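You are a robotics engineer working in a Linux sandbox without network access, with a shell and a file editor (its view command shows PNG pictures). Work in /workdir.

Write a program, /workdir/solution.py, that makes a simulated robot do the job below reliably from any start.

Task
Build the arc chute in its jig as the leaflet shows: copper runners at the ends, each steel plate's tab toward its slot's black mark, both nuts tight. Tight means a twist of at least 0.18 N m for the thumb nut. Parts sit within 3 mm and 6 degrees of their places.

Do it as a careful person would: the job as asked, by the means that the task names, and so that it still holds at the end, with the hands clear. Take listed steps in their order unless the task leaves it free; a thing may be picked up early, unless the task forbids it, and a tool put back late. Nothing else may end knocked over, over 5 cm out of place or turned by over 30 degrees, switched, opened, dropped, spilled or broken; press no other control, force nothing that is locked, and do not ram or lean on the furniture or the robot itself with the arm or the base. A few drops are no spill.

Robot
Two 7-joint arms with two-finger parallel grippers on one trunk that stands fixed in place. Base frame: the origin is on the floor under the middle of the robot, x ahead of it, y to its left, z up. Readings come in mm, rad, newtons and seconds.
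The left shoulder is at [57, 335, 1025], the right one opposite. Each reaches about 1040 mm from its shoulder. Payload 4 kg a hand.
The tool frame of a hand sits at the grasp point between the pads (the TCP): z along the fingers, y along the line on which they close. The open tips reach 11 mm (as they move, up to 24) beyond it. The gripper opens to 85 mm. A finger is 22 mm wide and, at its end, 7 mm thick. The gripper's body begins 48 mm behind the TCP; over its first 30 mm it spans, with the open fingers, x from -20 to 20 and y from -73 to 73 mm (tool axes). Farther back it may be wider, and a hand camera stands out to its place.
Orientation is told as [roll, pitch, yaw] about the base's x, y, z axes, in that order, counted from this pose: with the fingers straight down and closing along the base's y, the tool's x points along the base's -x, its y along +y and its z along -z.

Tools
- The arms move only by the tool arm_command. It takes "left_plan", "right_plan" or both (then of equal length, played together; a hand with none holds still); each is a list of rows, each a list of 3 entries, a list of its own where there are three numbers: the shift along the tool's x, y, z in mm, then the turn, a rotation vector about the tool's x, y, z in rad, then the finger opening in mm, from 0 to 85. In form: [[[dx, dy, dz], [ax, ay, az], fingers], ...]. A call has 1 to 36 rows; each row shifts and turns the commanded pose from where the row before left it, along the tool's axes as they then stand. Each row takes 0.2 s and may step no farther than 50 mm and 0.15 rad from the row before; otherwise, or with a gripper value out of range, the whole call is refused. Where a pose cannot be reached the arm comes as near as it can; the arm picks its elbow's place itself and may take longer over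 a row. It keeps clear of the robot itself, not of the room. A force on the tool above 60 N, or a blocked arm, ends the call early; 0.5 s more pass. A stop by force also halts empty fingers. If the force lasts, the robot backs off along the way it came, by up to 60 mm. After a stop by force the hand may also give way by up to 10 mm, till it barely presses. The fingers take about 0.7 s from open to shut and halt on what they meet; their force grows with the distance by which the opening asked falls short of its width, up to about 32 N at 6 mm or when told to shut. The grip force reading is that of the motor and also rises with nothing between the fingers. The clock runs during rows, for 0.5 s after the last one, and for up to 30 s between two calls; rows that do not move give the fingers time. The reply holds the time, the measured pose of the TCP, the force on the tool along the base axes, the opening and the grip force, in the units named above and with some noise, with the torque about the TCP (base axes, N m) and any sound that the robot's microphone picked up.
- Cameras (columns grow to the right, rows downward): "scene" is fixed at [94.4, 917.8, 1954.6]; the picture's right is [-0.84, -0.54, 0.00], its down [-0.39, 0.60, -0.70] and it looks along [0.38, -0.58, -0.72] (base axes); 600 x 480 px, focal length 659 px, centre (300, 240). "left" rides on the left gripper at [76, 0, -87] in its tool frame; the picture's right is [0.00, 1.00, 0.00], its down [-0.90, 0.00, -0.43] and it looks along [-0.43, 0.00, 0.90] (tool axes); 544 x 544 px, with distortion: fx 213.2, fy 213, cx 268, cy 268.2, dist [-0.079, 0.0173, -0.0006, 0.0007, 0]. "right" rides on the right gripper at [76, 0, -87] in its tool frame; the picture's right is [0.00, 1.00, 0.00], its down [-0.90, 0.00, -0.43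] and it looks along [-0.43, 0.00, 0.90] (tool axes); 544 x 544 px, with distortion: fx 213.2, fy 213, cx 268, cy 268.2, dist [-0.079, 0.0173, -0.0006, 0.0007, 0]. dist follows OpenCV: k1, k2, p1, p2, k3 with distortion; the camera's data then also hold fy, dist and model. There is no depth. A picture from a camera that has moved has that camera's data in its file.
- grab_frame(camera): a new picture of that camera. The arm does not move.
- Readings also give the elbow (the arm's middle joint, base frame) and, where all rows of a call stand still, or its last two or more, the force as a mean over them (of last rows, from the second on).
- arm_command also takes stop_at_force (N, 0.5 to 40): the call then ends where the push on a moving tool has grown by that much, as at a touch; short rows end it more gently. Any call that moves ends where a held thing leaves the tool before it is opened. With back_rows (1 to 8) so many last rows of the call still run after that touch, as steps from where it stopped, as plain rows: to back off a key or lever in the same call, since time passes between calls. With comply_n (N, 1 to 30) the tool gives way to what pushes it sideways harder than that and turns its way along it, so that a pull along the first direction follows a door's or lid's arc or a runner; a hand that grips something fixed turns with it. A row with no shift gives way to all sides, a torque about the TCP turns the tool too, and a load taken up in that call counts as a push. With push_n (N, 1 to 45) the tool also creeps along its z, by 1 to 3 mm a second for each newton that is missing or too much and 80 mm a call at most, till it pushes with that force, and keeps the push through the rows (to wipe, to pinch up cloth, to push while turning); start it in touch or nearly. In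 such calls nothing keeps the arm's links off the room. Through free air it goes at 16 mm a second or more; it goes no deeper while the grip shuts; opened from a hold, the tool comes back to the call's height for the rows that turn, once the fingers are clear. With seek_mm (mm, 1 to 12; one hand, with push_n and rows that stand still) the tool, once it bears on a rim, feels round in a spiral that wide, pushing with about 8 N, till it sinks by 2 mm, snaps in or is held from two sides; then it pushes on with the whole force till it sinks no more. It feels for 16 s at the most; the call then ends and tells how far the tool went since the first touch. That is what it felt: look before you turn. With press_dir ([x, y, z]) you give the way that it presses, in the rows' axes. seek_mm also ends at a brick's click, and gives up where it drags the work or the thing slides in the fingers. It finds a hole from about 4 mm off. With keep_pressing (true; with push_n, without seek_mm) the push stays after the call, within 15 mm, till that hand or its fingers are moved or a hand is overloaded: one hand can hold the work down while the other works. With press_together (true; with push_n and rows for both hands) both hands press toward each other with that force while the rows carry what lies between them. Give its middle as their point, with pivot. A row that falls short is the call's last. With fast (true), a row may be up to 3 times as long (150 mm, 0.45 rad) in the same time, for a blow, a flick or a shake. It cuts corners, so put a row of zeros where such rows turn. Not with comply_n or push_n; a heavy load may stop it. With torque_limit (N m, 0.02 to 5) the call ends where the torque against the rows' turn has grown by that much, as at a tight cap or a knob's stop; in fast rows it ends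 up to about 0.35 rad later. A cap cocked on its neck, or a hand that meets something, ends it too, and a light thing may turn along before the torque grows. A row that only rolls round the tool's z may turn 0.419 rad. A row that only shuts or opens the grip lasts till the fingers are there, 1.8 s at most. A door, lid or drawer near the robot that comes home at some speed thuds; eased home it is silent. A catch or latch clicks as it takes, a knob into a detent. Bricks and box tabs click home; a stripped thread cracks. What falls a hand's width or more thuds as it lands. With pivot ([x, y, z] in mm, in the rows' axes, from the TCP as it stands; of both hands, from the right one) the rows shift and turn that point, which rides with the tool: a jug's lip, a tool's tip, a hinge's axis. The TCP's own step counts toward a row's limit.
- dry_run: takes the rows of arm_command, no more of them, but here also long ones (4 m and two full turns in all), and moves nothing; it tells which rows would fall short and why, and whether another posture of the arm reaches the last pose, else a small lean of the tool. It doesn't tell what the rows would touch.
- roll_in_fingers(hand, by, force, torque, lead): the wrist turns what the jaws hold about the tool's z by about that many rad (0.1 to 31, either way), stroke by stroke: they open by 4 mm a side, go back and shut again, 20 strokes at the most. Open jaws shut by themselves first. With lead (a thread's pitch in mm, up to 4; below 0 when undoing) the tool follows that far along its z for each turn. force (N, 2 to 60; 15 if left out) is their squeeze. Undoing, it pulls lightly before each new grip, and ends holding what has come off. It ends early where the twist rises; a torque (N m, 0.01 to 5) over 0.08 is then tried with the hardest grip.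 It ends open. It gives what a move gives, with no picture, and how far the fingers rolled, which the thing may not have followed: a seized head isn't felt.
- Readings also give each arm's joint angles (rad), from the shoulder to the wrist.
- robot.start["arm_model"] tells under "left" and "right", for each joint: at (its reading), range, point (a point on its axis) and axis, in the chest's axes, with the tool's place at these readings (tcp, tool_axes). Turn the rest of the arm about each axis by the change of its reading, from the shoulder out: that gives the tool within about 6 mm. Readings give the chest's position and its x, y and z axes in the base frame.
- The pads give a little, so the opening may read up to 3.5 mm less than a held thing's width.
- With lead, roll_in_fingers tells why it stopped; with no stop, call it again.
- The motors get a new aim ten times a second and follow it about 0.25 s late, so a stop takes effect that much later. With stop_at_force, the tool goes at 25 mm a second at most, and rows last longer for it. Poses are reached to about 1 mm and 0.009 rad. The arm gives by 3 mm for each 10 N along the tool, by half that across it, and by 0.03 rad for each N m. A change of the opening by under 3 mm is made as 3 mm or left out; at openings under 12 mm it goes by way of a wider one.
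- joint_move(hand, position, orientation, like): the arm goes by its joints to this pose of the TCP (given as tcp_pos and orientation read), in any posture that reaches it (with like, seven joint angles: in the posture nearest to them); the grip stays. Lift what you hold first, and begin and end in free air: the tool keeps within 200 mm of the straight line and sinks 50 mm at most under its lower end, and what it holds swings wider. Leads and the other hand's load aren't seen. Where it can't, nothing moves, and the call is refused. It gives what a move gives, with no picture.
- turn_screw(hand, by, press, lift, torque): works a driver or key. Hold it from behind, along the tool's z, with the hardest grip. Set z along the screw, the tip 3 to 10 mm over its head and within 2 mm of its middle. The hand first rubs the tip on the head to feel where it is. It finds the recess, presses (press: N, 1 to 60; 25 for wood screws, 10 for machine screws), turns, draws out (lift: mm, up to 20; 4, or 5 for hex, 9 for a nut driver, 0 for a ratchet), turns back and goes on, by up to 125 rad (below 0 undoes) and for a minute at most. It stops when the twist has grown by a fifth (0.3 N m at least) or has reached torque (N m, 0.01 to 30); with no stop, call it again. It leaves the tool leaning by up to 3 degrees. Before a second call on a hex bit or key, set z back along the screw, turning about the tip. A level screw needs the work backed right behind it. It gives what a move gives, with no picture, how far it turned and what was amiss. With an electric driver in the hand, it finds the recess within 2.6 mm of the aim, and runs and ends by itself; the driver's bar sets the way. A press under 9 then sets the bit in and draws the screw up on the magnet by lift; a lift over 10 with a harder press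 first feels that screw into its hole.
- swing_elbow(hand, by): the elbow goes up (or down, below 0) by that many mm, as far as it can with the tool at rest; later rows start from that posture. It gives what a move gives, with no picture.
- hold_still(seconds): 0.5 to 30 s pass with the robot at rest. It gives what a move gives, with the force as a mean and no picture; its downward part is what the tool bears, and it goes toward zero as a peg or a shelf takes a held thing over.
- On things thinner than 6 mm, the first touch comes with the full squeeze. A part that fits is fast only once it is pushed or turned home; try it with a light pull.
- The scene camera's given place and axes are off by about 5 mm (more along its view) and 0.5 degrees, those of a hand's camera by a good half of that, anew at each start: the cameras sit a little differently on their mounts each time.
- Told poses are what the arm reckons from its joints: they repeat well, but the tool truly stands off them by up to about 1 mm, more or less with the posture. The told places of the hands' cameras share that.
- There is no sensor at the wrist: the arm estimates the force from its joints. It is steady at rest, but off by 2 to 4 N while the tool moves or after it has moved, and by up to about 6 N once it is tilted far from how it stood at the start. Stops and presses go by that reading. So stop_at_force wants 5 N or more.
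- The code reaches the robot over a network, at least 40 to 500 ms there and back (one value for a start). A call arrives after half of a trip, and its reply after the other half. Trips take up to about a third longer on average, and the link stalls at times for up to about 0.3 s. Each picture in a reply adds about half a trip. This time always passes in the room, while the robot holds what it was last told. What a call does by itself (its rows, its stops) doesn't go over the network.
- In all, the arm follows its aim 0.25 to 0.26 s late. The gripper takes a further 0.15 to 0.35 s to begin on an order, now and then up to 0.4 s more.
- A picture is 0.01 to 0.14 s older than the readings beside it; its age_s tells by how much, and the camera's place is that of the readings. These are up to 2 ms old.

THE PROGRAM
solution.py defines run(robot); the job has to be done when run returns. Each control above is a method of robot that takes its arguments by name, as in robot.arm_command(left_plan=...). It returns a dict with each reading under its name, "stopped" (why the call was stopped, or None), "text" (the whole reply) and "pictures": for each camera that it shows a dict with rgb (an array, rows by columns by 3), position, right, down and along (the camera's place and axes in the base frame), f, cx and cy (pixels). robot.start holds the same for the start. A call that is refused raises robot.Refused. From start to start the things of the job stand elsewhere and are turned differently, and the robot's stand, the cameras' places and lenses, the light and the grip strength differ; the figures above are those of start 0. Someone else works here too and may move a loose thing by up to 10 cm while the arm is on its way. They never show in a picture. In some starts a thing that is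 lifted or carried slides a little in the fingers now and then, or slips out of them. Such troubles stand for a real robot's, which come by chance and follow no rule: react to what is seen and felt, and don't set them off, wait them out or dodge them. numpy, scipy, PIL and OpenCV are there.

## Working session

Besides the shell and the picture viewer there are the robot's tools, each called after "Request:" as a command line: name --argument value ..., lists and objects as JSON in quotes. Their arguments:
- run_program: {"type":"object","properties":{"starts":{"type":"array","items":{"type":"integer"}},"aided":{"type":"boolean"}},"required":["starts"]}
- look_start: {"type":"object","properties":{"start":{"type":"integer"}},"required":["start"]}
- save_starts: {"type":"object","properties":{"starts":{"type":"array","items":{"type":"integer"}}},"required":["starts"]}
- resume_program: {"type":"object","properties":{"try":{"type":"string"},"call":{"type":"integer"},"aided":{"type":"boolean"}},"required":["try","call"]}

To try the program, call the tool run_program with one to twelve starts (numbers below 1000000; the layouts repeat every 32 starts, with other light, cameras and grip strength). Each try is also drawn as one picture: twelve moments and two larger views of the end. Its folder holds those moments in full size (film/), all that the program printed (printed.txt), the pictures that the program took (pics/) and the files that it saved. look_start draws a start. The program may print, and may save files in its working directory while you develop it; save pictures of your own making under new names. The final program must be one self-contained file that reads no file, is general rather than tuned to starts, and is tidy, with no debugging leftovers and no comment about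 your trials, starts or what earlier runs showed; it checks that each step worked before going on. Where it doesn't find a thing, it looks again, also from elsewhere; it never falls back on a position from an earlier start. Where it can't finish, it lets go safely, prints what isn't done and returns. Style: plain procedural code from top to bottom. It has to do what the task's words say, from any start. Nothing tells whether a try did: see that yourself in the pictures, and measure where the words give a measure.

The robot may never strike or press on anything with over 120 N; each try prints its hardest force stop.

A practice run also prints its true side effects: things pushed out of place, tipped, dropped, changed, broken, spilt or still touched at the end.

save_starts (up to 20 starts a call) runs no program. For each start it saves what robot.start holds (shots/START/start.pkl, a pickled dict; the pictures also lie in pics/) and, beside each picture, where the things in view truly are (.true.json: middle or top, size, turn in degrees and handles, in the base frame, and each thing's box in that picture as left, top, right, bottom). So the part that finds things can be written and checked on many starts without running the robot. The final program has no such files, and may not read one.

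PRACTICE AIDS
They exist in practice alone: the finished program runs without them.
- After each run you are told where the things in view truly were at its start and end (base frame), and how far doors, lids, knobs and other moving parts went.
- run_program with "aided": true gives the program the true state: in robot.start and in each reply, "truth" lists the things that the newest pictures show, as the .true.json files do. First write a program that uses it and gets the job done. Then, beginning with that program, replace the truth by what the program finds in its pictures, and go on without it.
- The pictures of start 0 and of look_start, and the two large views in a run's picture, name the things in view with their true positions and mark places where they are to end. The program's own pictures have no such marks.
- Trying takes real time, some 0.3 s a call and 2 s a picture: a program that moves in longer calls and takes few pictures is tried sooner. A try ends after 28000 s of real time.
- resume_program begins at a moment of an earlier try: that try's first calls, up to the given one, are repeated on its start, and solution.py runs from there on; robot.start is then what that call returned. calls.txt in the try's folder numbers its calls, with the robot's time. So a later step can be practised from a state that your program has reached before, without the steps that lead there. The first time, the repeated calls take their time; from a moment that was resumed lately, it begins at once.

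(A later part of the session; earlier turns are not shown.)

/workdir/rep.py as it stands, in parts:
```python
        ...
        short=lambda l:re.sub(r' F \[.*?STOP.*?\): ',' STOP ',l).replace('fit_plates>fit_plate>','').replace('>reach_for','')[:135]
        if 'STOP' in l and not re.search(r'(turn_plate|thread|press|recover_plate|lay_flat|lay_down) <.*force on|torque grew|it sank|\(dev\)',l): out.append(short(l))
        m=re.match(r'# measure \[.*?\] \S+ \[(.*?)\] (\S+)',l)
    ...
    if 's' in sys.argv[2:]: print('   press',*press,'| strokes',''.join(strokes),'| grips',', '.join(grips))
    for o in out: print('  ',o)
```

Request:
run_program --starts '[45,46,47,53,54,55,57,63,32,33,49,52]'

```text
start 45: the program ran to its end; ended at 1490 s after 623 calls; force stops 0; side effects: none; picture: runs/026_start45/film.png
truly, at the start (base frame, mm): arc runner middle [750.0, 395.0, 784.0], turned -90.0 degrees; splitter plate middle [750.0, 373.0, 784.0], turned -90.0 degrees; splitter plate middle [750.0, 351.0, 784.0], turned -90.0 degrees; splitter plate middle [750.0, 331.0, 784.0], turned -90.0 degrees; splitter plate middle [750.0, 309.0, 784.0], turned -90.0 degrees; splitter plate middle [750.0, 287.0, 784.0], turned -90.0 degrees; splitter plate middle [750.0, 265.0, 784.0], turned -90.0 degrees; splitter plate middle [750.0, -163.0, 784.0], turned -90.0 degrees; splitter plate middle [750.0, -185.0, 784.0], turned -90.0 degrees; splitter plate middle [750.0, -207.0, 784.0], turned -90.0 degrees; splitter plate middle [750.0, -231.0, 784.0], turned -90.0 degrees; splitter plate middle [750.0, -251.0, 784.0], turned -90.0 degrees; splitter plate middle [750.0, -275.0, 784.0], turned -90.0 degrees; arc runner middle [750.0, -295.0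, 784.0], turned -90.0 degrees; chute hood middle [617.0, 361.0, 759.0], turned 88.0 degrees; flame filter middle [600.0, -143.0, 744.0], turned -18.0 degrees
truly, at the end (base frame, mm): chute hood middle [726.0, 50.0, 812.0], turned -90.0 degrees; flame filter middle [726.0, 50.0, 836.0], turned 90.0 degrees; vent grille middle [725.0, 50.0, 846.0], turned -90.0 degrees; thumb nut middle [725.0, 133.0, 860.0], turned -122.0 degrees; thumb nut middle [725.0, -33.0, 860.0], turned 5.0 degrees
The arc chute is built and both nuts are tight.

start 46: the program ran to its end; ended at 1395 s after 545 calls; force stops 0; side effects: none; picture: runs/026_start46/film.png
truly, at the start (base frame, mm): arc runner middle [750.0, 345.0, 784.0], turned -90.0 degrees; splitter plate middle [750.0, 323.0, 784.0], turned -90.0 degrees; splitter plate middle [750.0, 301.0, 784.0], turned -90.0 degrees; splitter plate middle [750.0, 281.0, 784.0], turned -90.0 degrees; splitter plate middle [750.0, 259.0, 784.0], turned -90.0 degrees; splitter plate middle [750.0, 237.0, 784.0], turned -90.0 degrees; splitter plate middle [750.0, 215.0, 784.0], turned -90.0 degrees; splitter plate middle [750.0, -213.0, 784.0], turned -90.0 degrees; splitter plate middle [750.0, -235.0, 784.0], turned -90.0 degrees; splitter plate middle [750.0, -257.0, 784.0], turned -90.0 degrees; splitter plate middle [750.0, -281.0, 784.0], turned -90.0 degrees; splitter plate middle [750.0, -301.0, 784.0], turned -90.0 degrees; splitter plate middle [750.0, -325.0, 784.0], turned -90.0 degrees; arc runner middle [750.0, -345.0, 784.0], turned -90.0 degrees; chute hood middle [587.0, 254.0, 759.0], turned -50.0 degrees; flame filter middle [614.0, -266.0, 744.0], turned 90.0 degrees
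truly, at the end (base frame, mm): chute hood middle [726.0, 0.0, 812.0], turned -90.0 degrees; flame filter middle [725.0, 0.0, 836.0], turned 90.0 degrees; vent grille middle [725.0, -1.0, 846.0], turned 90.0 degrees; thumb nut middle [725.0, 83.0, 860.0], turned 153.0 degrees; thumb nut middle [725.0, -83.0, 860.0], turned 80.0 degrees
The arc chute is built and both nuts are tight.

start 47: the program ran to its end; ended at 853 s after 350 calls; force stops 0; side effects: none; picture: runs/026_start47/film.png
truly, at the start (base frame, mm): arc runner middle [750.0, 295.0, 784.0], turned -90.0 degrees; splitter plate middle [750.0, 273.0, 784.0], turned -90.0 degrees; splitter plate middle [750.0, 251.0, 784.0], turned -90.0 degrees; splitter plate middle [750.0, 231.0, 784.0], turned -90.0 degrees; splitter plate middle [750.0, 209.0, 784.0], turned -90.0 degrees; splitter plate middle [750.0, 187.0, 784.0], turned -90.0 degrees; splitter plate middle [750.0, 165.0, 784.0], turned -90.0 degrees; splitter plate middle [750.0, -263.0, 784.0], turned -90.0 degrees; splitter plate middle [750.0, -285.0, 784.0], turned -90.0 degrees; splitter plate middle [750.0, -307.0, 784.0], turned -90.0 degrees; splitter plate middle [750.0, -331.0, 784.0], turned -90.0 degrees; splitter plate middle [750.0, -351.0, 784.0], turned -90.0 degrees; splitter plate middle [750.0, -375.0, 784.0], turned -90.0 degrees; arc runner middle [750.0, -395.0, 784.0], turned -90.0 degrees; chute hood middle [601.0, 143.0, 759.0], turned 28.0 degrees; flame filter middle [582.0, -233.0, 744.0], turned -23.0 degrees
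truly, at the end (base frame, mm): arc runner middle [725.0, 16.0, 791.0], turned -90.0 degrees; splitter plate middle [750.0, 273.0, 784.0], turned -90.0 degrees; splitter plate middle [750.0, 251.0, 784.0], turned -90.0 degrees; splitter plate middle [750.0, 231.0, 784.0], turned -90.0 degrees; splitter plate middle [677.0, 228.0, 741.0], turned 156.0 degrees; splitter plate middle [725.0, -15.0, 791.0], turned 90.0 degrees; splitter plate middle [725.0, 6.0, 791.0], turned 90.0 degrees; splitter plate middle [750.0, -263.0, 784.0], turned -90.0 degrees; splitter plate middle [750.0, -285.0, 784.0], turned -90.0 degrees; splitter plate middle [750.0, -307.0, 784.0], turned -90.0 degrees; splitter plate middle [750.0, -331.0, 784.0], turned -90.0 degrees; splitter plate middle [750.0, -351.0, 784.0], turned -90.0 degrees; splitter plate middle [750.0, -375.0, 784.0], turned -90.0 degrees; arc runner middle [725.0, -115.0, 791.0], turned -90.0 degrees; chute hood middle [603.0, 139.0, 759.0], turned 25.0 degrees; flame filter middle [582.0, -233.0, 744.0], turned -23.0 degrees
Stopped because a plate kept slipping from the fingers. Not done: runners and plates, hood, filter, grille, nuts.

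start 53: the program ran to its end; ended at 959 s after 411 calls; force stops 0; side effects: none; picture: runs/026_start53/film.png
truly, at the start (base frame, mm): arc runner middle [750.0, 345.0, 784.0], turned -90.0 degrees; splitter plate middle [750.0, 323.0, 784.0], turned -90.0 degrees; splitter plate middle [750.0, 301.0, 784.0], turned -90.0 degrees; splitter plate middle [750.0, 281.0, 784.0], turned -90.0 degrees; splitter plate middle [750.0, 259.0, 784.0], turned -90.0 degrees; splitter plate middle [750.0, 237.0, 784.0], turned -90.0 degrees; splitter plate middle [750.0, 215.0, 784.0], turned -90.0 degrees; splitter plate middle [750.0, -213.0, 784.0], turned -90.0 degrees; splitter plate middle [750.0, -235.0, 784.0], turned -90.0 degrees; splitter plate middle [750.0, -257.0, 784.0], turned -90.0 degrees; splitter plate middle [750.0, -281.0, 784.0], turned -90.0 degrees; splitter plate middle [750.0, -301.0, 784.0], turned -90.0 degrees; splitter plate middle [750.0, -325.0, 784.0], turned -90.0 degrees; arc runner middle [750.0, -345.0, 784.0], turned -90.0 degrees; chute hood middle [599.0, 261.0, 759.0], turned -78.0 degrees; flame filter middle [636.0, -270.0, 744.0], turned -56.0 degrees
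truly, at the end (base frame, mm): chute hood middle [725.0, 0.0, 812.0], turned -90.0 degrees; flame filter middle [725.0, 0.0, 836.0], turned 90.0 degrees; vent grille middle [725.0, 0.0, 846.0], turned 90.0 degrees; thumb nut middle [655.0, 71.0, 748.0], turned -25.0 degrees; thumb nut middle [725.0, -83.0, 866.0], turned 135.0 degrees; chute housing middle [725.0, 0.0, 807.0], turned -90.0 degrees; leaflet middle [973.0, -105.0, 873.0], turned -103.0 degrees
Stopped because a nut is missing from its stud. Not done: nuts.
The left hand could not be taken clear.
The right hand could not be taken clear.

start 54: the program ran to its end; ended at 1661 s after 676 calls; force stops 0; side effects: none; picture: runs/026_start54/film.png
truly, at the start (base frame, mm): arc runner middle [750.0, 295.0, 784.0], turned -90.0 degrees; splitter plate middle [750.0, 273.0, 784.0], turned -90.0 degrees; splitter plate middle [750.0, 251.0, 784.0], turned -90.0 degrees; splitter plate middle [750.0, 231.0, 784.0], turned -90.0 degrees; splitter plate middle [750.0, 209.0, 784.0], turned -90.0 degrees; splitter plate middle [750.0, 187.0, 784.0], turned -90.0 degrees; splitter plate middle [750.0, 165.0, 784.0], turned -90.0 degrees; splitter plate middle [750.0, -263.0, 784.0], turned -90.0 degrees; splitter plate middle [750.0, -285.0, 784.0], turned -90.0 degrees; splitter plate middle [750.0, -307.0, 784.0], turned -90.0 degrees; splitter plate middle [750.0, -331.0, 784.0], turned -90.0 degrees; splitter plate middle [750.0, -351.0, 784.0], turned -90.0 degrees; splitter plate middle [750.0, -375.0, 784.0], turned -90.0 degrees; arc runner middle [750.0, -395.0, 784.0], turned -90.0 degrees; chute hood middle [601.0, 269.0, 759.0], turned -173.0 degrees; flame filter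 middle [587.0, -262.0, 744.0], turned 121.0 degrees
truly, at the end (base frame, mm): chute hood middle [725.0, -50.0, 812.0], turned 90.0 degrees; flame filter middle [724.0, -50.0, 836.0], turned -90.0 degrees; vent grille middle [725.0, -50.0, 846.0], turned -90.0 degrees; thumb nut middle [725.0, 33.0, 860.0], turned -103.0 degrees; thumb nut middle [725.0, -133.0, 860.0], turned -176.0 degrees
The arc chute is built and both nuts are tight.

start 55: the program ran to its end; ended at 1619 s after 617 calls; force stops 0; side effects: none; picture: runs/026_start55/film.png
truly, at the start (base frame, mm): arc runner middle [750.0, 395.0, 784.0], turned -90.0 degrees; splitter plate middle [750.0, 373.0, 784.0], turned -90.0 degrees; splitter plate middle [750.0, 351.0, 784.0], turned -90.0 degrees; splitter plate middle [750.0, 331.0, 784.0], turned -90.0 degrees; splitter plate middle [750.0, 309.0, 784.0], turned -90.0 degrees; splitter plate middle [750.0, 287.0, 784.0], turned -90.0 degrees; splitter plate middle [750.0, 265.0, 784.0], turned -90.0 degrees; splitter plate middle [750.0, -163.0, 784.0], turned -90.0 degrees; splitter plate middle [750.0, -185.0, 784.0], turned -90.0 degrees; splitter plate middle [750.0, -207.0, 784.0], turned -90.0 degrees; splitter plate middle [750.0, -231.0, 784.0], turned -90.0 degrees; splitter plate middle [750.0, -251.0, 784.0], turned -90.0 degrees; splitter plate middle [750.0, -275.0, 784.0], turned -90.0 degrees; arc runner middle [750.0, -295.0, 784.0], turned -90.0 degrees; chute hood middle [603.0, 256.0, 759.0], turned 166.0 degrees; flame filter middle [564.0, -257.0, 744.0], turned 58.0 degrees
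truly, at the end (base frame, mm): chute hood middle [725.0, 49.0, 812.0], turned 89.0 degrees; flame filter middle [725.0, 50.0, 836.0], turned 90.0 degrees; vent grille middle [726.0, 50.0, 846.0], turned -90.0 degrees; thumb nut middle [725.0, -33.0, 860.0], turned 32.0 degrees; thumb nut middle [725.0, 133.0, 860.0], turned -3.0 degrees
The arc chute is built and both nuts are tight.

start 57: the program ran to its end; ended at 1174 s after 506 calls; force stops 0; side effects: none; picture: runs/026_start57/film.png
truly, at the start (base frame, mm): arc runner middle [750.0, 345.0, 784.0], turned -90.0 degrees; splitter plate middle [750.0, 323.0, 784.0], turned -90.0 degrees; splitter plate middle [750.0, 301.0, 784.0], turned -90.0 degrees; splitter plate middle [750.0, 281.0, 784.0], turned -90.0 degrees; splitter plate middle [750.0, 259.0, 784.0], turned -90.0 degrees; splitter plate middle [750.0, 237.0, 784.0], turned -90.0 degrees; splitter plate middle [750.0, 215.0, 784.0], turned -90.0 degrees; splitter plate middle [750.0, -213.0, 784.0], turned -90.0 degrees; splitter plate middle [750.0, -235.0, 784.0], turned -90.0 degrees; splitter plate middle [750.0, -257.0, 784.0], turned -90.0 degrees; splitter plate middle [750.0, -281.0, 784.0], turned -90.0 degrees; splitter plate middle [750.0, -301.0, 784.0], turned -90.0 degrees; splitter plate middle [750.0, -325.0, 784.0], turned -90.0 degrees; arc runner middle [750.0, -345.0, 784.0], turned -90.0 degrees; chute hood middle [583.0, 225.0, 759.0], turned -166.0 degrees; flame filter middle [611.0, -393.0, 744.0], turned -113.0 degrees
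truly, at the end (base frame, mm): chute hood middle [726.0, 1.0, 812.0], turned 90.0 degrees; flame filter middle [725.0, 0.0, 836.0], turned -90.0 degrees; vent grille middle [726.0, 0.0, 846.0], turned 90.0 degrees; thumb nut middle [725.0, 83.0, 860.0], turned -130.0 degrees; thumb nut middle [725.0, -83.0, 865.0], turned 26.0 degrees
Stopped because a nut is not tight on the grille. Not done: nuts.

start 63: the program ran to its end; ended at 1344 s after 569 calls; force stops 0; side effects: none; picture: runs/026_start63/film.png
truly, at the start (base frame, mm): arc runner middle [750.0, 295.0, 784.0], turned -90.0 degrees; splitter plate middle [750.0, 273.0, 784.0], turned -90.0 degrees; splitter plate middle [750.0, 251.0, 784.0], turned -90.0 degrees; splitter plate middle [750.0, 231.0, 784.0], turned -90.0 degrees; splitter plate middle [750.0, 209.0, 784.0], turned -90.0 degrees; splitter plate middle [750.0, 187.0, 784.0], turned -90.0 degrees; splitter plate middle [750.0, 165.0, 784.0], turned -90.0 degrees; splitter plate middle [750.0, -263.0, 784.0], turned -90.0 degrees; splitter plate middle [750.0, -285.0, 784.0], turned -90.0 degrees; splitter plate middle [750.0, -307.0, 784.0], turned -90.0 degrees; splitter plate middle [750.0, -331.0, 784.0], turned -90.0 degrees; splitter plate middle [750.0, -351.0, 784.0], turned -90.0 degrees; splitter plate middle [750.0, -375.0, 784.0], turned -90.0 degrees; arc runner middle [750.0, -395.0, 784.0], turned -90.0 degrees; chute hood middle [616.0, 242.0, 759.0], turned 48.0 degrees; flame filter middle [619.0, -286.0, 744.0], turned -133.0 degrees
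truly, at the end (base frame, mm): chute hood middle [725.0, -50.0, 812.0], turned -90.0 degrees; flame filter middle [725.0, -50.0, 836.0], turned -90.0 degrees; vent grille middle [726.0, -50.0, 846.0], turned -90.0 degrees; thumb nut middle [725.0, -134.0, 860.0], turned -16.0 degrees; thumb nut middle [725.0, 32.0, 860.0], turned -152.0 degrees
The arc chute is built and both nuts are tight.

start 32: the program ran to its end; ended at 1093 s after 488 calls; force stops 0; side effects: none; picture: runs/026_start32/film.png
truly, at the start (base frame, mm): arc runner middle [750.0, 345.0, 784.0], turned -90.0 degrees; splitter plate middle [750.0, 323.0, 784.0], turned -90.0 degrees; splitter plate middle [750.0, 301.0, 784.0], turned -90.0 degrees; splitter plate middle [750.0, 281.0, 784.0], turned -90.0 degrees; splitter plate middle [750.0, 259.0, 784.0], turned -90.0 degrees; splitter plate middle [750.0, 237.0, 784.0], turned -90.0 degrees; splitter plate middle [750.0, 215.0, 784.0], turned -90.0 degrees; splitter plate middle [750.0, -213.0, 784.0], turned -90.0 degrees; splitter plate middle [750.0, -235.0, 784.0], turned -90.0 degrees; splitter plate middle [750.0, -257.0, 784.0], turned -90.0 degrees; splitter plate middle [750.0, -281.0, 784.0], turned -90.0 degrees; splitter plate middle [750.0, -301.0, 784.0], turned -90.0 degrees; splitter plate middle [750.0, -325.0, 784.0], turned -90.0 degrees; arc runner middle [750.0, -345.0, 784.0], turned -90.0 degrees; chute hood middle [603.0, 285.0, 759.0], turned 106.0 degrees; flame filter middle [842.0, -453.0, 744.0], turned -131.0 degrees
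truly, at the end (base frame, mm): arc runner middle [726.0, 64.0, 791.0], turned -90.0 degrees; splitter plate middle [725.0, -45.0, 791.0], turned 90.0 degrees; splitter plate middle [725.0, -26.0, 791.0], turned 90.0 degrees; splitter plate middle [725.0, -5.0, 791.0], turned 90.0 degrees; splitter plate middle [725.0, 15.0, 791.0], turned 90.0 degrees; splitter plate middle [725.0, 34.0, 791.0], turned 90.0 degrees; splitter plate middle [725.0, 55.0, 791.0], turned 90.0 degrees; splitter plate middle [725.0, -55.0, 791.0], turned -90.0 degrees; splitter plate middle [725.0, -35.0, 791.0], turned -90.0 degrees; splitter plate middle [725.0, -15.0, 791.0], turned -90.0 degrees; splitter plate middle [691.0, 5.0, 799.0], turned -90.0 degrees; splitter plate middle [750.0, -301.0, 784.0], turned -90.0 degrees; splitter plate middle [750.0, -325.0, 784.0], turned -90.0 degrees; arc runner middle [725.0, -65.0, 791.0], turned -90.0 degrees; chute hood middle [603.0, 285.0, 759.0], turned 106.0 degrees; flame filter middle [842.0, -453.0, 744.0], turned -131.0 degrees
Stopped because a plate that had slipped from the fingers was not found. Not done: runners and plates, hood, filter, grille, nuts.

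start 33: the program ran to its end; ended at 1361 s after 554 calls; force stops 0; side effects: none; picture: runs/026_start33/film.png
truly, at the start (base frame, mm): arc runner middle [750.0, 395.0, 784.0], turned -90.0 degrees; splitter plate middle [750.0, 373.0, 784.0], turned -90.0 degrees; splitter plate middle [750.0, 351.0, 784.0], turned -90.0 degrees; splitter plate middle [750.0, 331.0, 784.0], turned -90.0 degrees; splitter plate middle [750.0, 309.0, 784.0], turned -90.0 degrees; splitter plate middle [750.0, 287.0, 784.0], turned -90.0 degrees; splitter plate middle [750.0, 265.0, 784.0], turned -90.0 degrees; splitter plate middle [750.0, -163.0, 784.0], turned -90.0 degrees; splitter plate middle [750.0, -185.0, 784.0], turned -90.0 degrees; splitter plate middle [750.0, -207.0, 784.0], turned -90.0 degrees; splitter plate middle [750.0, -231.0, 784.0], turned -90.0 degrees; splitter plate middle [750.0, -251.0, 784.0], turned -90.0 degrees; splitter plate middle [750.0, -275.0, 784.0], turned -90.0 degrees; arc runner middle [750.0, -295.0, 784.0], turned -90.0 degrees; chute hood middle [603.0, 260.0, 759.0], turned 65.0 degrees; flame filter middle [624.0, -269.0, 744.0], turned -90.0 degrees
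truly, at the end (base frame, mm): chute hood middle [725.0, 49.0, 812.0], turned -90.0 degrees; flame filter middle [725.0, 50.0, 836.0], turned -91.0 degrees; vent grille middle [725.0, 49.0, 846.0], turned 90.0 degrees; thumb nut middle [725.0, 133.0, 860.0], turned -46.0 degrees; thumb nut middle [725.0, -33.0, 860.0], turned 46.0 degrees
The arc chute is built and both nuts are tight.

start 49: the program ran to its end; ended at 1506 s after 622 calls; force stops 0; side effects: none; picture: runs/026_start49/film.png
truly, at the start (base frame, mm): arc runner middle [750.0, 245.0, 784.0], turned -90.0 degrees; splitter plate middle [750.0, 223.0, 784.0], turned -90.0 degrees; splitter plate middle [750.0, 201.0, 784.0], turned -90.0 degrees; splitter plate middle [750.0, 181.0, 784.0], turned -90.0 degrees; splitter plate middle [750.0, 159.0, 784.0], turned -90.0 degrees; splitter plate middle [750.0, 137.0, 784.0], turned -90.0 degrees; splitter plate middle [750.0, 115.0, 784.0], turned -90.0 degrees; splitter plate middle [750.0, -313.0, 784.0], turned -90.0 degrees; splitter plate middle [750.0, -335.0, 784.0], turned -90.0 degrees; splitter plate middle [750.0, -357.0, 784.0], turned -90.0 degrees; splitter plate middle [750.0, -381.0, 784.0], turned -90.0 degrees; splitter plate middle [750.0, -401.0, 784.0], turned -90.0 degrees; splitter plate middle [750.0, -425.0, 784.0], turned -90.0 degrees; arc runner middle [750.0, -445.0, 784.0], turned -90.0 degrees; chute hood middle [662.0, 213.0, 759.0], turned -93.0 degrees; flame filter middle [629.0, -339.0, 744.0], turned -98.0 degrees
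truly, at the end (base frame, mm): chute hood middle [725.0, -100.0, 812.0], turned -90.0 degrees; flame filter middle [725.0, -100.0, 836.0], turned -90.0 degrees; vent grille middle [724.0, -100.0, 846.0], turned -90.0 degrees; thumb nut middle [725.0, -18.0, 860.0], turned -116.0 degrees; thumb nut middle [725.0, -184.0, 860.0], turned 134.0 degrees
The arc chute is built and both nuts are tight.

start 52: the program ran to its end; ended at 1385 s after 582 calls; force stops 0; side effects: none; picture: runs/026_start52/film.png
truly, at the start (base frame, mm): arc runner middle [750.0, 345.0, 784.0], turned -90.0 degrees; splitter plate middle [750.0, 323.0, 784.0], turned -90.0 degrees; splitter plate middle [750.0, 301.0, 784.0], turned -90.0 degrees; splitter plate middle [750.0, 281.0, 784.0], turned -90.0 degrees; splitter plate middle [750.0, 259.0, 784.0], turned -90.0 degrees; splitter plate middle [750.0, 237.0, 784.0], turned -90.0 degrees; splitter plate middle [750.0, 215.0, 784.0], turned -90.0 degrees; splitter plate middle [750.0, -213.0, 784.0], turned -90.0 degrees; splitter plate middle [750.0, -235.0, 784.0], turned -90.0 degrees; splitter plate middle [750.0, -257.0, 784.0], turned -90.0 degrees; splitter plate middle [750.0, -281.0, 784.0], turned -90.0 degrees; splitter plate middle [750.0, -301.0, 784.0], turned -90.0 degrees; splitter plate middle [750.0, -325.0, 784.0], turned -90.0 degrees; arc runner middle [750.0, -345.0, 784.0], turned -90.0 degrees; chute hood middle [590.0, 158.0, 759.0], turned -68.0 degrees; flame filter middle [672.0, -244.0, 744.0], turned 88.0 degrees
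truly, at the end (base frame, mm): arc runner middle [726.0, 65.0, 791.0], turned -90.0 degrees; splitter plate middle [725.0, -46.0, 791.0], turned 90.0 degrees; splitter plate middle [725.0, -26.0, 791.0], turned 90.0 degrees; splitter plate middle [725.0, -6.0, 791.0], turned 90.0 degrees; splitter plate middle [725.0, 15.0, 791.0], turned 90.0 degrees; splitter plate middle [725.0, 35.0, 791.0], turned 90.0 degrees; splitter plate middle [725.0, 55.0, 791.0], turned 90.0 degrees; splitter plate middle [726.0, -55.0, 791.0], turned -90.0 degrees; splitter plate middle [725.0, -35.0, 791.0], turned -90.0 degrees; splitter plate middle [725.0, -16.0, 791.0], turned -90.0 degrees; splitter plate middle [725.0, 5.0, 791.0], turned -90.0 degrees; splitter plate middle [581.0, -414.0, 741.0], turned -61.0 degrees; splitter plate middle [750.0, -325.0, 784.0], turned -90.0 degrees; arc runner middle [726.0, -66.0, 791.0], turned -90.0 degrees; chute hood middle [590.0, 158.0, 759.0], turned -68.0 degrees; flame filter middle [672.0, -244.0, 744.0], turned 88.0 degrees
Stopped because a plate kept slipping from the fingers. Not done: runners and plates, hood, filter, grille, nuts.
```

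```bash
cd /workdir; python3 rep.py 026 s | cut -c1-210 | head -110
```

```text
== 026_start32 488 t1093
   press -0.1 0.2 -0.2 -0.1 -0.2 -0.3 0.1 -0.3 -0.2 -0.3 -0.6 -6.8 | strokes  | grips 0.3 -0.1
   204 t458 r take_plate <754.0 -235.4 854.9 | -0.5 -29.9 -179.8> w 0.0 STOP the held thing left the tool; the commanded pose is now the
   204 LOST <754.0 -235.4 854.9 | -0.5 -29.9 -179.8>
   224 found <748.8 -233.9 784.8 | -0.4 0.5 -4.9> 1.10
   232 t524 r insert_plate>carry_plate>travel <657.1 -0.6 882.4 | -0.5 -30.3 179.9> w 0.0 STOP the held thing left the tool; the commanded
   232 LOST <657.1 -0.6 882.4 | -0.5 -30.3 179.9>
   251 found <668.0 -5.7 752.1 | 0.7 9.0 -89.3> 1.81
   251 pickup 63.82 [right <649.3 -14.2 770.5 | -179.4 4.0 179.3> 76 2 [-18 0 31] 62]
   262 LOST <568.3 -144.4 835.6 | 134.8 0.3 180.0>
   282 found <584.8 -150.5 741.0 | -46.8 0.0 -90.0> 1.82
   282 pickup 18.73 [right <576.0 -158.8 757.3 | 43.2 -4.0 180.0> 58 0 [0 0 28] 44]
   288 t653 r recover_plate>pick_up <575.8 -158.6 760.1 | 43.1 -3.8 180.0> w 58.0 STOP the force on the tool changed by as much as was ask
   330 slid [-0.79 -0.00 -3.37 -0.00 -4.54 -0.00] 0.95
   330 odd {'right hand out of reach, approached as far as the arm can': 'row 4 (row 4: joint 7 at its end (1 is at the shoulder); short by 25.0 mm and 0.0 rad)'}
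   332 odd {'right hand out of reach, approached as far as the arm can': 'row 1 (row 1: joint 7 at its end (1 is at the shoulder); short by 12.0 mm and 0.0 rad)'}
   333 odd {'right hand out of reach, approached as far as the arm can': 'row 12 (row 12: joint 7 at its end (1 is at the shoulder); short by 3.0 mm and 0.0 rad)'}
   335 odd {'right hand out of reach, approached as far as the arm can': 'row 2 (row 2: joint 7 at its end (1 is at the shoulder); short by 10.0 mm and 0.0 rad)'}
   336 odd {'right hand out of reach, approached as far as the arm can': 'row 1 (row 1: joint 7 at its end (1 is at the shoulder); short by 5.0 mm and 0.0 rad)'}
   340 odd {'right hand out of reach, approached as far as the arm can': 'row 1 (row 1: joint 7 at its end (1 is at the shoulder); short by 12.0 mm and 0.0 rad)'}
   341 odd {'right hand out of reach, approached as far as the arm can': 'row 1 (row 1: joint 7 at its end (1 is at the shoulder); short by 6.0 mm and 0.0 rad)'}
   343 odd {'right hand out of reach, approached as far as the arm can': 'row 2 (row 2: joint 7 at its end (1 is at the shoulder); short by 7.0 mm and 0.0 rad)'}
   345 NOTE short <510.0 -270.0 1080.0 | 0.0 -25.0 180.0> [1.22 1.09 1.88 1.71 1.83 -1.40 -2.52] [row 2 (row 2: joint 7 at its end (1 is at the shoulder); short by 7.0 mm and 0.0 rad)]
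   362 found <698.4 -10.0 786.3 | -178.2 21.3 -156.9> 0.78
   394 found <710.2 0.1 786.9 | -125.2 27.7 -163.1> 0.76
   411 found <754.7 -65.6 767.9 | -58.7 -62.1 153.9> 0.82
   428 found <502.3 -132.3 776.5 | 108.1 -74.4 -13.2> 0.71
   447 found <712.0 118.2 771.4 | -176.4 -12.0 151.3> 0.76
   464 found <495.4 -325.3 772.5 | 41.1 -77.7 50.6> 0.67
   483 found <497.2 419.1 771.9 | -13.2 -83.1 -76.8> 0.56
   483 UNFINISHED a plate that had slipped from the fingers was not found
== 026_start33 554 t1361
   press -0.8 -0.3 -0.3 -0.1 -0.7 -0.5 -0.6 0.1 -0.3 -0.6 -0.3 -0.7 -0.1 -0.5 0.6 0.5 0.3 0.1 -0.1 | strokes ...................7110111..............10...310 | grips 0.2 -0.4, 0.9 0.1, 0.3 0.5, -0.3 0.5, -0.6 -
   174 slid [-0.18 0.00 -3.35 -0.00 -3.74 -0.00] 0.86
== 026_start45 623 t1490
   press -0.3 -0.1 -0.1 -0.3 -0.1 -0.6 -0.5 -0.6 -0.5 -0.2 -0.5 -0.8 -0.2 -0.3 0.1 -0.1 -0.0 -0.1 -0.2 | strokes .648.3..6....1.2.....4.030..................220 | grips -0.1 -0.3, 0.6 0.3, -0.2 -0.2, -0.1 0.3, 
   33 slid [1.33 -0.00 -3.97 0.00 4.21 -0.00] 0.81
   50 slid [1.72 0.00 -2.96 0.00 3.61 0.00] 0.80
   65 # stand [0.25 -0.12 18.49]
   69 slid [3.22 0.00 -0.60 -0.00 -0.10 -0.00] 0.90
   106 # stand [0.21 -0.24 3.32]
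   110 slid [4.91 0.00 -0.79 -0.00 0.04 -0.00] 0.90
   186 t428 r insert_plate>carry_plate>travel <645.9 -80.8 881.5 | 0.1 -30.2 179.5> w 0.0 STOP the held thing left the tool; the commanded
   186 LOST <645.9 -80.8 881.5 | 0.1 -30.2 179.5>
   206 found <552.4 -90.9 745.3 | 71.5 8.5 -95.0> 1.37
   206 pickup 25.63 [right <565.1 -91.9 765.8 | 160.9 -4.0 -171.5> 58 0 [0 0 28] 44]
   238 odd {'right hand out of reach, approached as far as the arm can': 'row 14 (row 14: joint 7 at its end (1 is at the shoulder); short by 9.0 mm and 0.017 rad)'}
   239 odd {'right hand out of reach, approached as far as the arm can': 'row 1 (row 1: joint 7 at its end (1 is at the shoulder); short by 3.0 mm and 0.0 rad)'}
   240 odd {'right hand out of reach, approached as far as the arm can': 'row 5 (row 5: joint 7 at its end (1 is at the shoulder); short by 5.0 mm and 0.0 rad)'}
   242 odd {'right hand out of reach, approached as far as the arm can': 'row 1 (row 1: joint 7 at its end (1 is at the shoulder); short by 3.0 mm and 0.0 rad)'}
   245 odd {'right hand out of reach, approached as far as the arm can': 'row 2 (row 2: joint 7 at its end (1 is at the shoulder); short by 11.0 mm and 0.0 rad)'}
   246 odd {'right hand out of reach, approached as far as the arm can': 'row 1 (row 1: joint 7 at its end (1 is at the shoulder); short by 6.0 mm and 0.0 rad)'}
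   247 odd {'right hand out of reach, approached as far as the arm can': 'row 2 (row 2: joint 7 at its end (1 is at the shoulder); short by 3.0 mm and 0.0 rad)'}
   248 odd {'right hand out of reach, approached as far as the arm can': 'row 2 (row 2: joint 7 at its end (1 is at the shoulder); short by 5.0 mm and 0.0 rad)'}
   249 NOTE short <735.7 15.1 878.1 | 0.0 -30.0 180.0> [1.09 1.41 1.73 1.13 1.62 -1.26 -3.07] [row 2 (row 2: joint 7 at its end (1 is at the shoulder); short by 5.0 mm and 0.0 rad)]
   249 odd {'right hand out of reach, approached as far as the arm can': 'row 1 (row 1: joint 7 at its end (1 is at the shoulder); short by 22.0 mm and 0.0 rad)'}
== 026_start46 545 t1395
   press -0.8 0.1 0.1 0.1 -0.3 0.1 -0.2 -0.3 -0.8 -0.9 -0.8 -0.8 -0.7 -0.8 0.2 -0.1 0.4 0.1 -0.5 | strokes ....................200...79...........8..100 | grips 0.9 0.4, 0.7 -0.3, 0.8 0.1, -0.2 -0.4, 0.4 0.4
== 026_start47 350 t853
   press -0.3 -0.1 0.1 -0.1 | strokes  | grips 
   111 t266 l insert_plate>carry_plate>travel <582.0 182.6 882.0 | -93.5 29.7 -179.9> w 0.0 STOP the held thing left the tool; the command
   111 LOST <582.0 182.6 882.0 | -93.5 29.7 -179.9>
   134 found <613.5 218.4 741.0 | -65.0 0.0 -90.0> 1.74
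   134 pickup 54.89 [left <619.6 205.3 749.2 | 115.0 4.0 180.0> 85 2 [15 0 39] 78]
   139 t334 l recover_plate>pick_up <619.3 206.0 751.8 | 115.1 4.1 179.9> w 85.1 STOP the force on the tool changed by as much as was aske
   140 t337 l recover_plate>pick_up>grip <624.5 205.0 767.3 | 114.8 4.5 179.2> w 0.0 STOP the held thing left the tool; the commanded pose
   140 LOST <624.5 205.0 767.3 | 114.8 4.5 179.2>
   158 found <617.6 218.6 741.0 | -62.1 0.0 -90.0> 1.74
   158 pickup 55.60 [left <601.7 231.5 752.5 | 117.9 4.0 180.0> 76 2 [-18 0 31] 62]
   163 t396 l recover_plate>pick_up <602.5 231.8 755.2 | 117.8 3.8 180.0> w 76.0 STOP the force on the tool changed by as much as was aske
   164 t398 l recover_plate>pick_up>grip <605.4 230.1 767.1 | 117.9 4.3 179.8> w 0.0 STOP the held thing left the tool; the commanded pose
   164 LOST <605.4 230.1 767.1 | 117.9 4.3 179.8>
   182 found <624.3 219.6 741.0 | -61.7 0.0 -90.0> 1.73
   182 pickup 55.66 [left <608.3 232.3 752.5 | 118.3 4.0 180.0> 76 2 [-18 0 31] 62]
   187 t456 l recover_plate>pick_up <608.4 233.3 755.3 | 118.2 3.8 180.0> w 76.4 STOP the force on the tool changed by as much as was aske
   188 LOST <612.8 232.8 766.3 | 118.3 4.5 179.5>
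   210 found <634.9 222.1 741.0 | -61.9 0.0 -90.0> 1.69
   210 pickup 55.76 [left <618.9 234.9 752.5 | 118.1 4.0 180.0> 76 2 [-18 0 31] 62]
   215 t525 l recover_plate>pick_up <619.1 235.1 755.3 | 118.2 3.9 179.9> w 76.4 STOP the force on the tool changed by as much as was aske
   216 t528 l recover_plate>pick_up>grip <621.2 233.4 766.7 | 117.8 4.2 179.8> w 0.0 STOP the held thing left the tool; the commanded pose
   216 LOST <621.2 233.4 766.7 | 117.8 4.2 179.8>
   234 found <642.5 223.5 741.0 | -61.5 0.0 -90.0> 1.67
   234 pickup 55.83 [left <626.5 236.2 752.5 | 118.5 4.0 180.0> 76 2 [-18 0 31] 62]
   239 t586 l recover_plate>pick_up <626.5 236.7 755.2 | 118.7 3.9 179.9> w 76.4 STOP the force on the tool changed by as much as was aske
   240 LOST <628.6 234.5 766.1 | 118.4 4.4 179.7>
   263 found <656.6 227.0 741.0 | -63.2 0.0 -90.0> 1.66
   263 pickup 55.98 [left <640.9 240.2 752.5 | 116.8 4.0 180.0> 76 2 [-18 0 31] 62]
   268 t658 l recover_plate>pick_up <641.2 240.4 755.2 | 116.7 4.1 179.8> w 76.4 STOP the force on the tool changed by as much as was aske
   269 LOST <642.5 237.9 766.2 | 116.9 4.3 179.6>
   289 found <666.7 229.9 741.0 | -63.8 0.0 -90.0> 1.67
   289 pickup 56.08 [left <651.2 243.2 752.5 | 116.2 4.0 180.0> 76 2 [-18 0 31] 62]
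   294 t722 l recover_plate>pick_up <651.1 243.4 755.2 | 116.4 3.9 180.0> w 76.4 STOP the force on the tool changed by as much as was aske
   295 t724 l recover_plate>pick_up>grip <654.8 243.1 766.9 | 116.0 4.0 179.7> w 19.2 STOP the held thing left the tool; the commanded pos
   295 LOST <654.8 243.1 766.9 | 116.0 4.0 179.7>
   313 found <674.8 232.8 741.0 | -63.9 0.0 -90.0> 1.68
   313 pickup 58.91 [left <687.6 239.0 758.7 | 26.1 4.0 180.0> 51.00 0 [0 0 52] 44]
   318 t781 l recover_plate>pick_up <687.9 238.4 761.7 | 26.2 3.9 180.0> w 51.1 STOP the force on the tool changed by as much as was asked
   319 LOST <689.8 238.5 766.9 | 25.8 3.8 179.8>
   338 found <676.7 230.8 741.0 | -68.4 0.0 -90.0> 1.72
   338 pickup 58.94 [left <689.9 236.1 758.7 | 21.6 4.0 180.0> 51.00 0 [0 0 52] 44]
   343 t839 l recover_plate>pick_up <690.3 236.0 761.5 | 21.8 3.8 180.0> w 51.1 STOP the force on the tool changed by as much as was asked
   344 LOST <691.8 237.1 767.0 | 21.9 3.6 179.5>
   347 UNFINISHED a plate kept slipping from the fingers
== 026_start49 622 t1506
   press -0.8 -0.2 -0.2 -0.3 -0.3 -1.6 -0.5 -0.3 -0.9 -1.1 -1.1 -1.1 -1.1 -1.1 -0.4 -0.5 -0.6 0.1 -1.1 | strokes 8....10......9.4.7.51.111.................6411 | grips 1.0 0.3, 0.6 -0.2, 0.7 -0.2, -0.2 0.2, 0.3
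   47 slid [2.21 0.00 -3.40 -0.00 3.75 0.00] 0.83
   105 # stand [0.14 -0.94 4.00]
   109 slid [5.12 0.00 -0.61 -0.00 -0.40 -0.00] 0.85
   123 t286 l take_plate <753.7 180.0 855.0 | 0.4 -29.9 180.0> w 0.0 STOP the held thing left the tool; the commanded pose is now the 
   123 LOST <753.7 180.0 855.0 | 0.4 -29.9 180.0>
```

```bash
cd /workdir; sed -i "s/(turn_plate|thread|press|recover_plate/(turn_plate|thread|press|pick_up|recover_plate/; s/torque grew|it sank|/torque grew|it sank|left the tool|/" rep.py; python3 - <<'E'
s=open('/workdir/rep.py').read()
s=s.replace("    for o in out: print('  ',o)","""    odd=[o.split()[0] for o in out if 'out of reach' in o and ' odd ' in o]
    if odd: print('   short at',*odd[:12])
    for o in out:
        if not('out of reach' in o and ' odd ' in o): print('  ',re.sub(r'(\\d)\\.\\d\\b',r'\\1',o) if 'slid' not in o else o)""")
open('/workdir/rep.py','w').write(s)
E
python3 rep.py 026 s | sed -n '/start49/,$p' | cut -c1-200 | grep -v "slid .* 0\.[789]"
```

```text
== 026_start49 622 t1506
   press -0.8 -0.2 -0.2 -0.3 -0.3 -1.6 -0.5 -0.3 -0.9 -1.1 -1.1 -1.1 -1.1 -1.1 -0.4 -0.5 -0.6 0.1 -1.1 | strokes 8....10......9.4.7.51.111.................6411 | grips 1.0 0.3, 0.6 -0.2, 0.7 -0.2, -0.
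   105 # stand [0.14 -0.94 4.00]
   123 LOST <753 180 855 | 0 -29 180>
   145 found <808 179 764 | -176 84 -176> 1.02
   145 pickup 53.47 [left <802 179 791 | 0 -20 179> 16 1 [-14 0 36] 2]
   156 LOST <661 410 867 | 0 0 -159>
   174 found <650 399 741 | 102 -0 90> 1.74
   174 pickup 19.08 [left <638 396 757 | 12 -4 180> 58 0 [0 0 28] 44]
   223 LOST <707 -125 856 | 180 30 179>
== 026_start52 582 t1385
   press -0.1 -0.5 -0.8 -0.2 -0.3 -0.7 -0.5 -0.2 -0.1 -0.5 -0.2 -0.6 | strokes  | grips 
   105 # stand [0.28 -0.44 2.88]
   229 LOST <643 -18 882 | 0 -29 -179>
   250 found <642 -51 741 | -1 0 -90> 1.82
   250 pickup 55.68 [right <657 -51 749 | 178 4 180> 85 2 [15 0 39] 78]
   262 LOST <587 -421 825 | 135 0 180>
   281 found <575 -410 741 | -45 0 -90> 1.79
   281 pickup 18.50 [right <567 -419 757 | 45 -4 180> 58 0 [0 0 28] 44]
   313 LOST <651 -301 883 | 0 -30 180>
   336 found <660 -270 749 | 97 -2 -90> 1.77
   336 pickup 58.41 [right <658 -256 760 | -82 4 -179> 85 2 [15 0 39] 78]
   348 LOST <581 -397 824 | -82 -0 179>
   367 found <584 -412 741 | 96 0 -90> 1.82
   367 pickup 51.55 [right <582 -412 757 | 6 -4 180> 58 0 [0 0 40] 44]
   379 LOST <633 -553 835 | 6 0 179>
   398 found <633 -552 741 | 96 0 -90> 1.82
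   398 pickup 52.39 [right <630 -552 757 | 6 -4 180> 58 0 [0 0 40] 44]
   405 LOST <630 -552 806 | 5 -4 179>
   423 found <627 -550 741 | 93 0 -90> 1.82
   423 pickup 52.33 [right <625 -550 757 | 3 -4 180> 58 0 [0 0 40] 44]
   434 LOST <583 -412 835 | 3 0 179>
   451 found <583 -412 741 | 93 0 -90> 1.81
   451 pickup 51.53 [right <580 -412 757 | 3 -4 180> 58 0 [0 0 40] 44]
   463 LOST <633 -553 835 | 3 0 180>
   480 found <632 -552 741 | 93 0 -90> 1.81
   480 pickup 52.38 [right <630 -552 757 | 3 -4 180> 58 0 [0 0 40] 44]
   491 LOST <582 -412 834 | 3 0 180>
   508 found <584 -412 741 | 92 0 -90> 1.81
   508 pickup 51.54 [right <581 -412 757 | 2 -4 180> 58 0 [0 0 40] 44]
   520 LOST <633 -552 835 | 2 0 179>
   541 found <633 -552 741 | 92 0 -90> 1.82
   541 pickup 52.39 [right <631 -552 757 | 2 -4 180> 58 0 [0 0 40] 44]
   548 LOST <631 -552 822 | 1 -4 180>
   567 found <608 -534 741 | 73 0 -90> 1.80
   567 pickup 52.08 [right <606 -533 757 | -16 -4 180> 58 0 [0 0 40] 44]
   579 LOST <581 -413 835 | -16 0 179>
   580 UNFINISHED a plate kept slipping from the fingers
== 026_start53 411 t959
   press 0.5 -0.1 -0.5 -0.3 -0.1 -0.1 -0.2 -0.5 -0.2 -0.1 -0.1 -0.1 0.1 -0.1 -0.5 0.2 0.2 | strokes  | grips -0.2 0.0, 1.4 0.2, 1.1 -0.9, -0.3 0.1, -0.1 -0.1, 0.2 0.5
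   359 odd {'heard': 'thud'}
   360 LOST nut <611 305 910 | -1 -34 179>
   377 slid [0.16 0.06 -1.91 -0.00 -0.00 -0.00] 0.59
   409 UNFINISHED a nut is missing from its stud
   409 odd {'heard': 'thud'}
== 026_start54 676 t1661
   press 0.1 -0.3 0.1 -0.5 0.1 -0.6 -0.5 -0.1 -0.1 -0.5 0.1 -0.2 0.1 -0.5 -0.1 0.1 0.3 -0.2 0.1 | strokes 52..77.....4..3...5..4716000...8.895.....9.8.37.185000 | grips 0.4 -0.9, 0.8 0.1, 0.3 -0.0, 0.
   84 LOST <638 177 881 | -15 -29 -179>
   106 found <642 186 779 | -0 -0 -0> 1.06
   202 LOST <610 115 882 | -93 30 -179>
   222 found <652 136 741 | -89 0 -90> 1.83
   222 pickup 19.41 [left <640 136 757 | 0 -4 180> 58 0 [0 0 28] 44]
   298 LOST <754 -330 855 | -0 -30 -179>
   320 found <746 -330 784 | 0 0 0> 1.06
== 026_start55 617 t1619
   press -0.1 -0.6 -0.3 -0.7 -0.8 -0.8 -0.8 -0.7 -0.1 -0.2 0.1 -0.1 -0.1 -0.1 0.3 0.5 0.4 -0.2 0.1 | strokes 4.34...1..5....2...8..23.100...............1...303 | grips 0.1 0.0, 0.5 0.6, 0.6 0.0, -0.1 
   120 LOST <753 331 855 | 0 -29 -179>
   142 found <748 329 783 | -0 -0 0> 1.09
   226 LOST <754 -186 855 | -0 -30 179>
   248 found <751 -185 784 | 1 -0 -2> 1.14
== 026_start57 506 t1174
   press -0.8 -0.5 -0.3 -0.1 -0.1 0.1 0.1 0.1 -0.7 -0.6 -0.1 -0.8 -0.7 -0.7 0.2 -0.1 0.2 0.1 4.3 4.3 4.2 | strokes ..................2.00025855433 | grips 0.7 0.7, 0.5 -0.1, 0.1 -0.1, -0.3 0.7, -0.1 0
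   171 t400 l insert_plate <707 -45 869 | 179 31 -179> w 2 STOP the force on the tool changed by as much as was asked; the c
   503 UNFINISHED a nut is not tight on the grille
== 026_start63 569 t1344
   press -0.5 0.5 0.1 0.1 0.1 -0.2 -1.1 -0.1 -0.5 -0.5 -0.2 -0.2 -0.3 0.1 0.5 -0.1 0.2 0.3 -0.1 | strokes 6868.9.37105.8393.7..76.98022.............9....5222 | grips -0.2 -0.5, 1.1 0.2, 0.4 -0.8, -0.2
```

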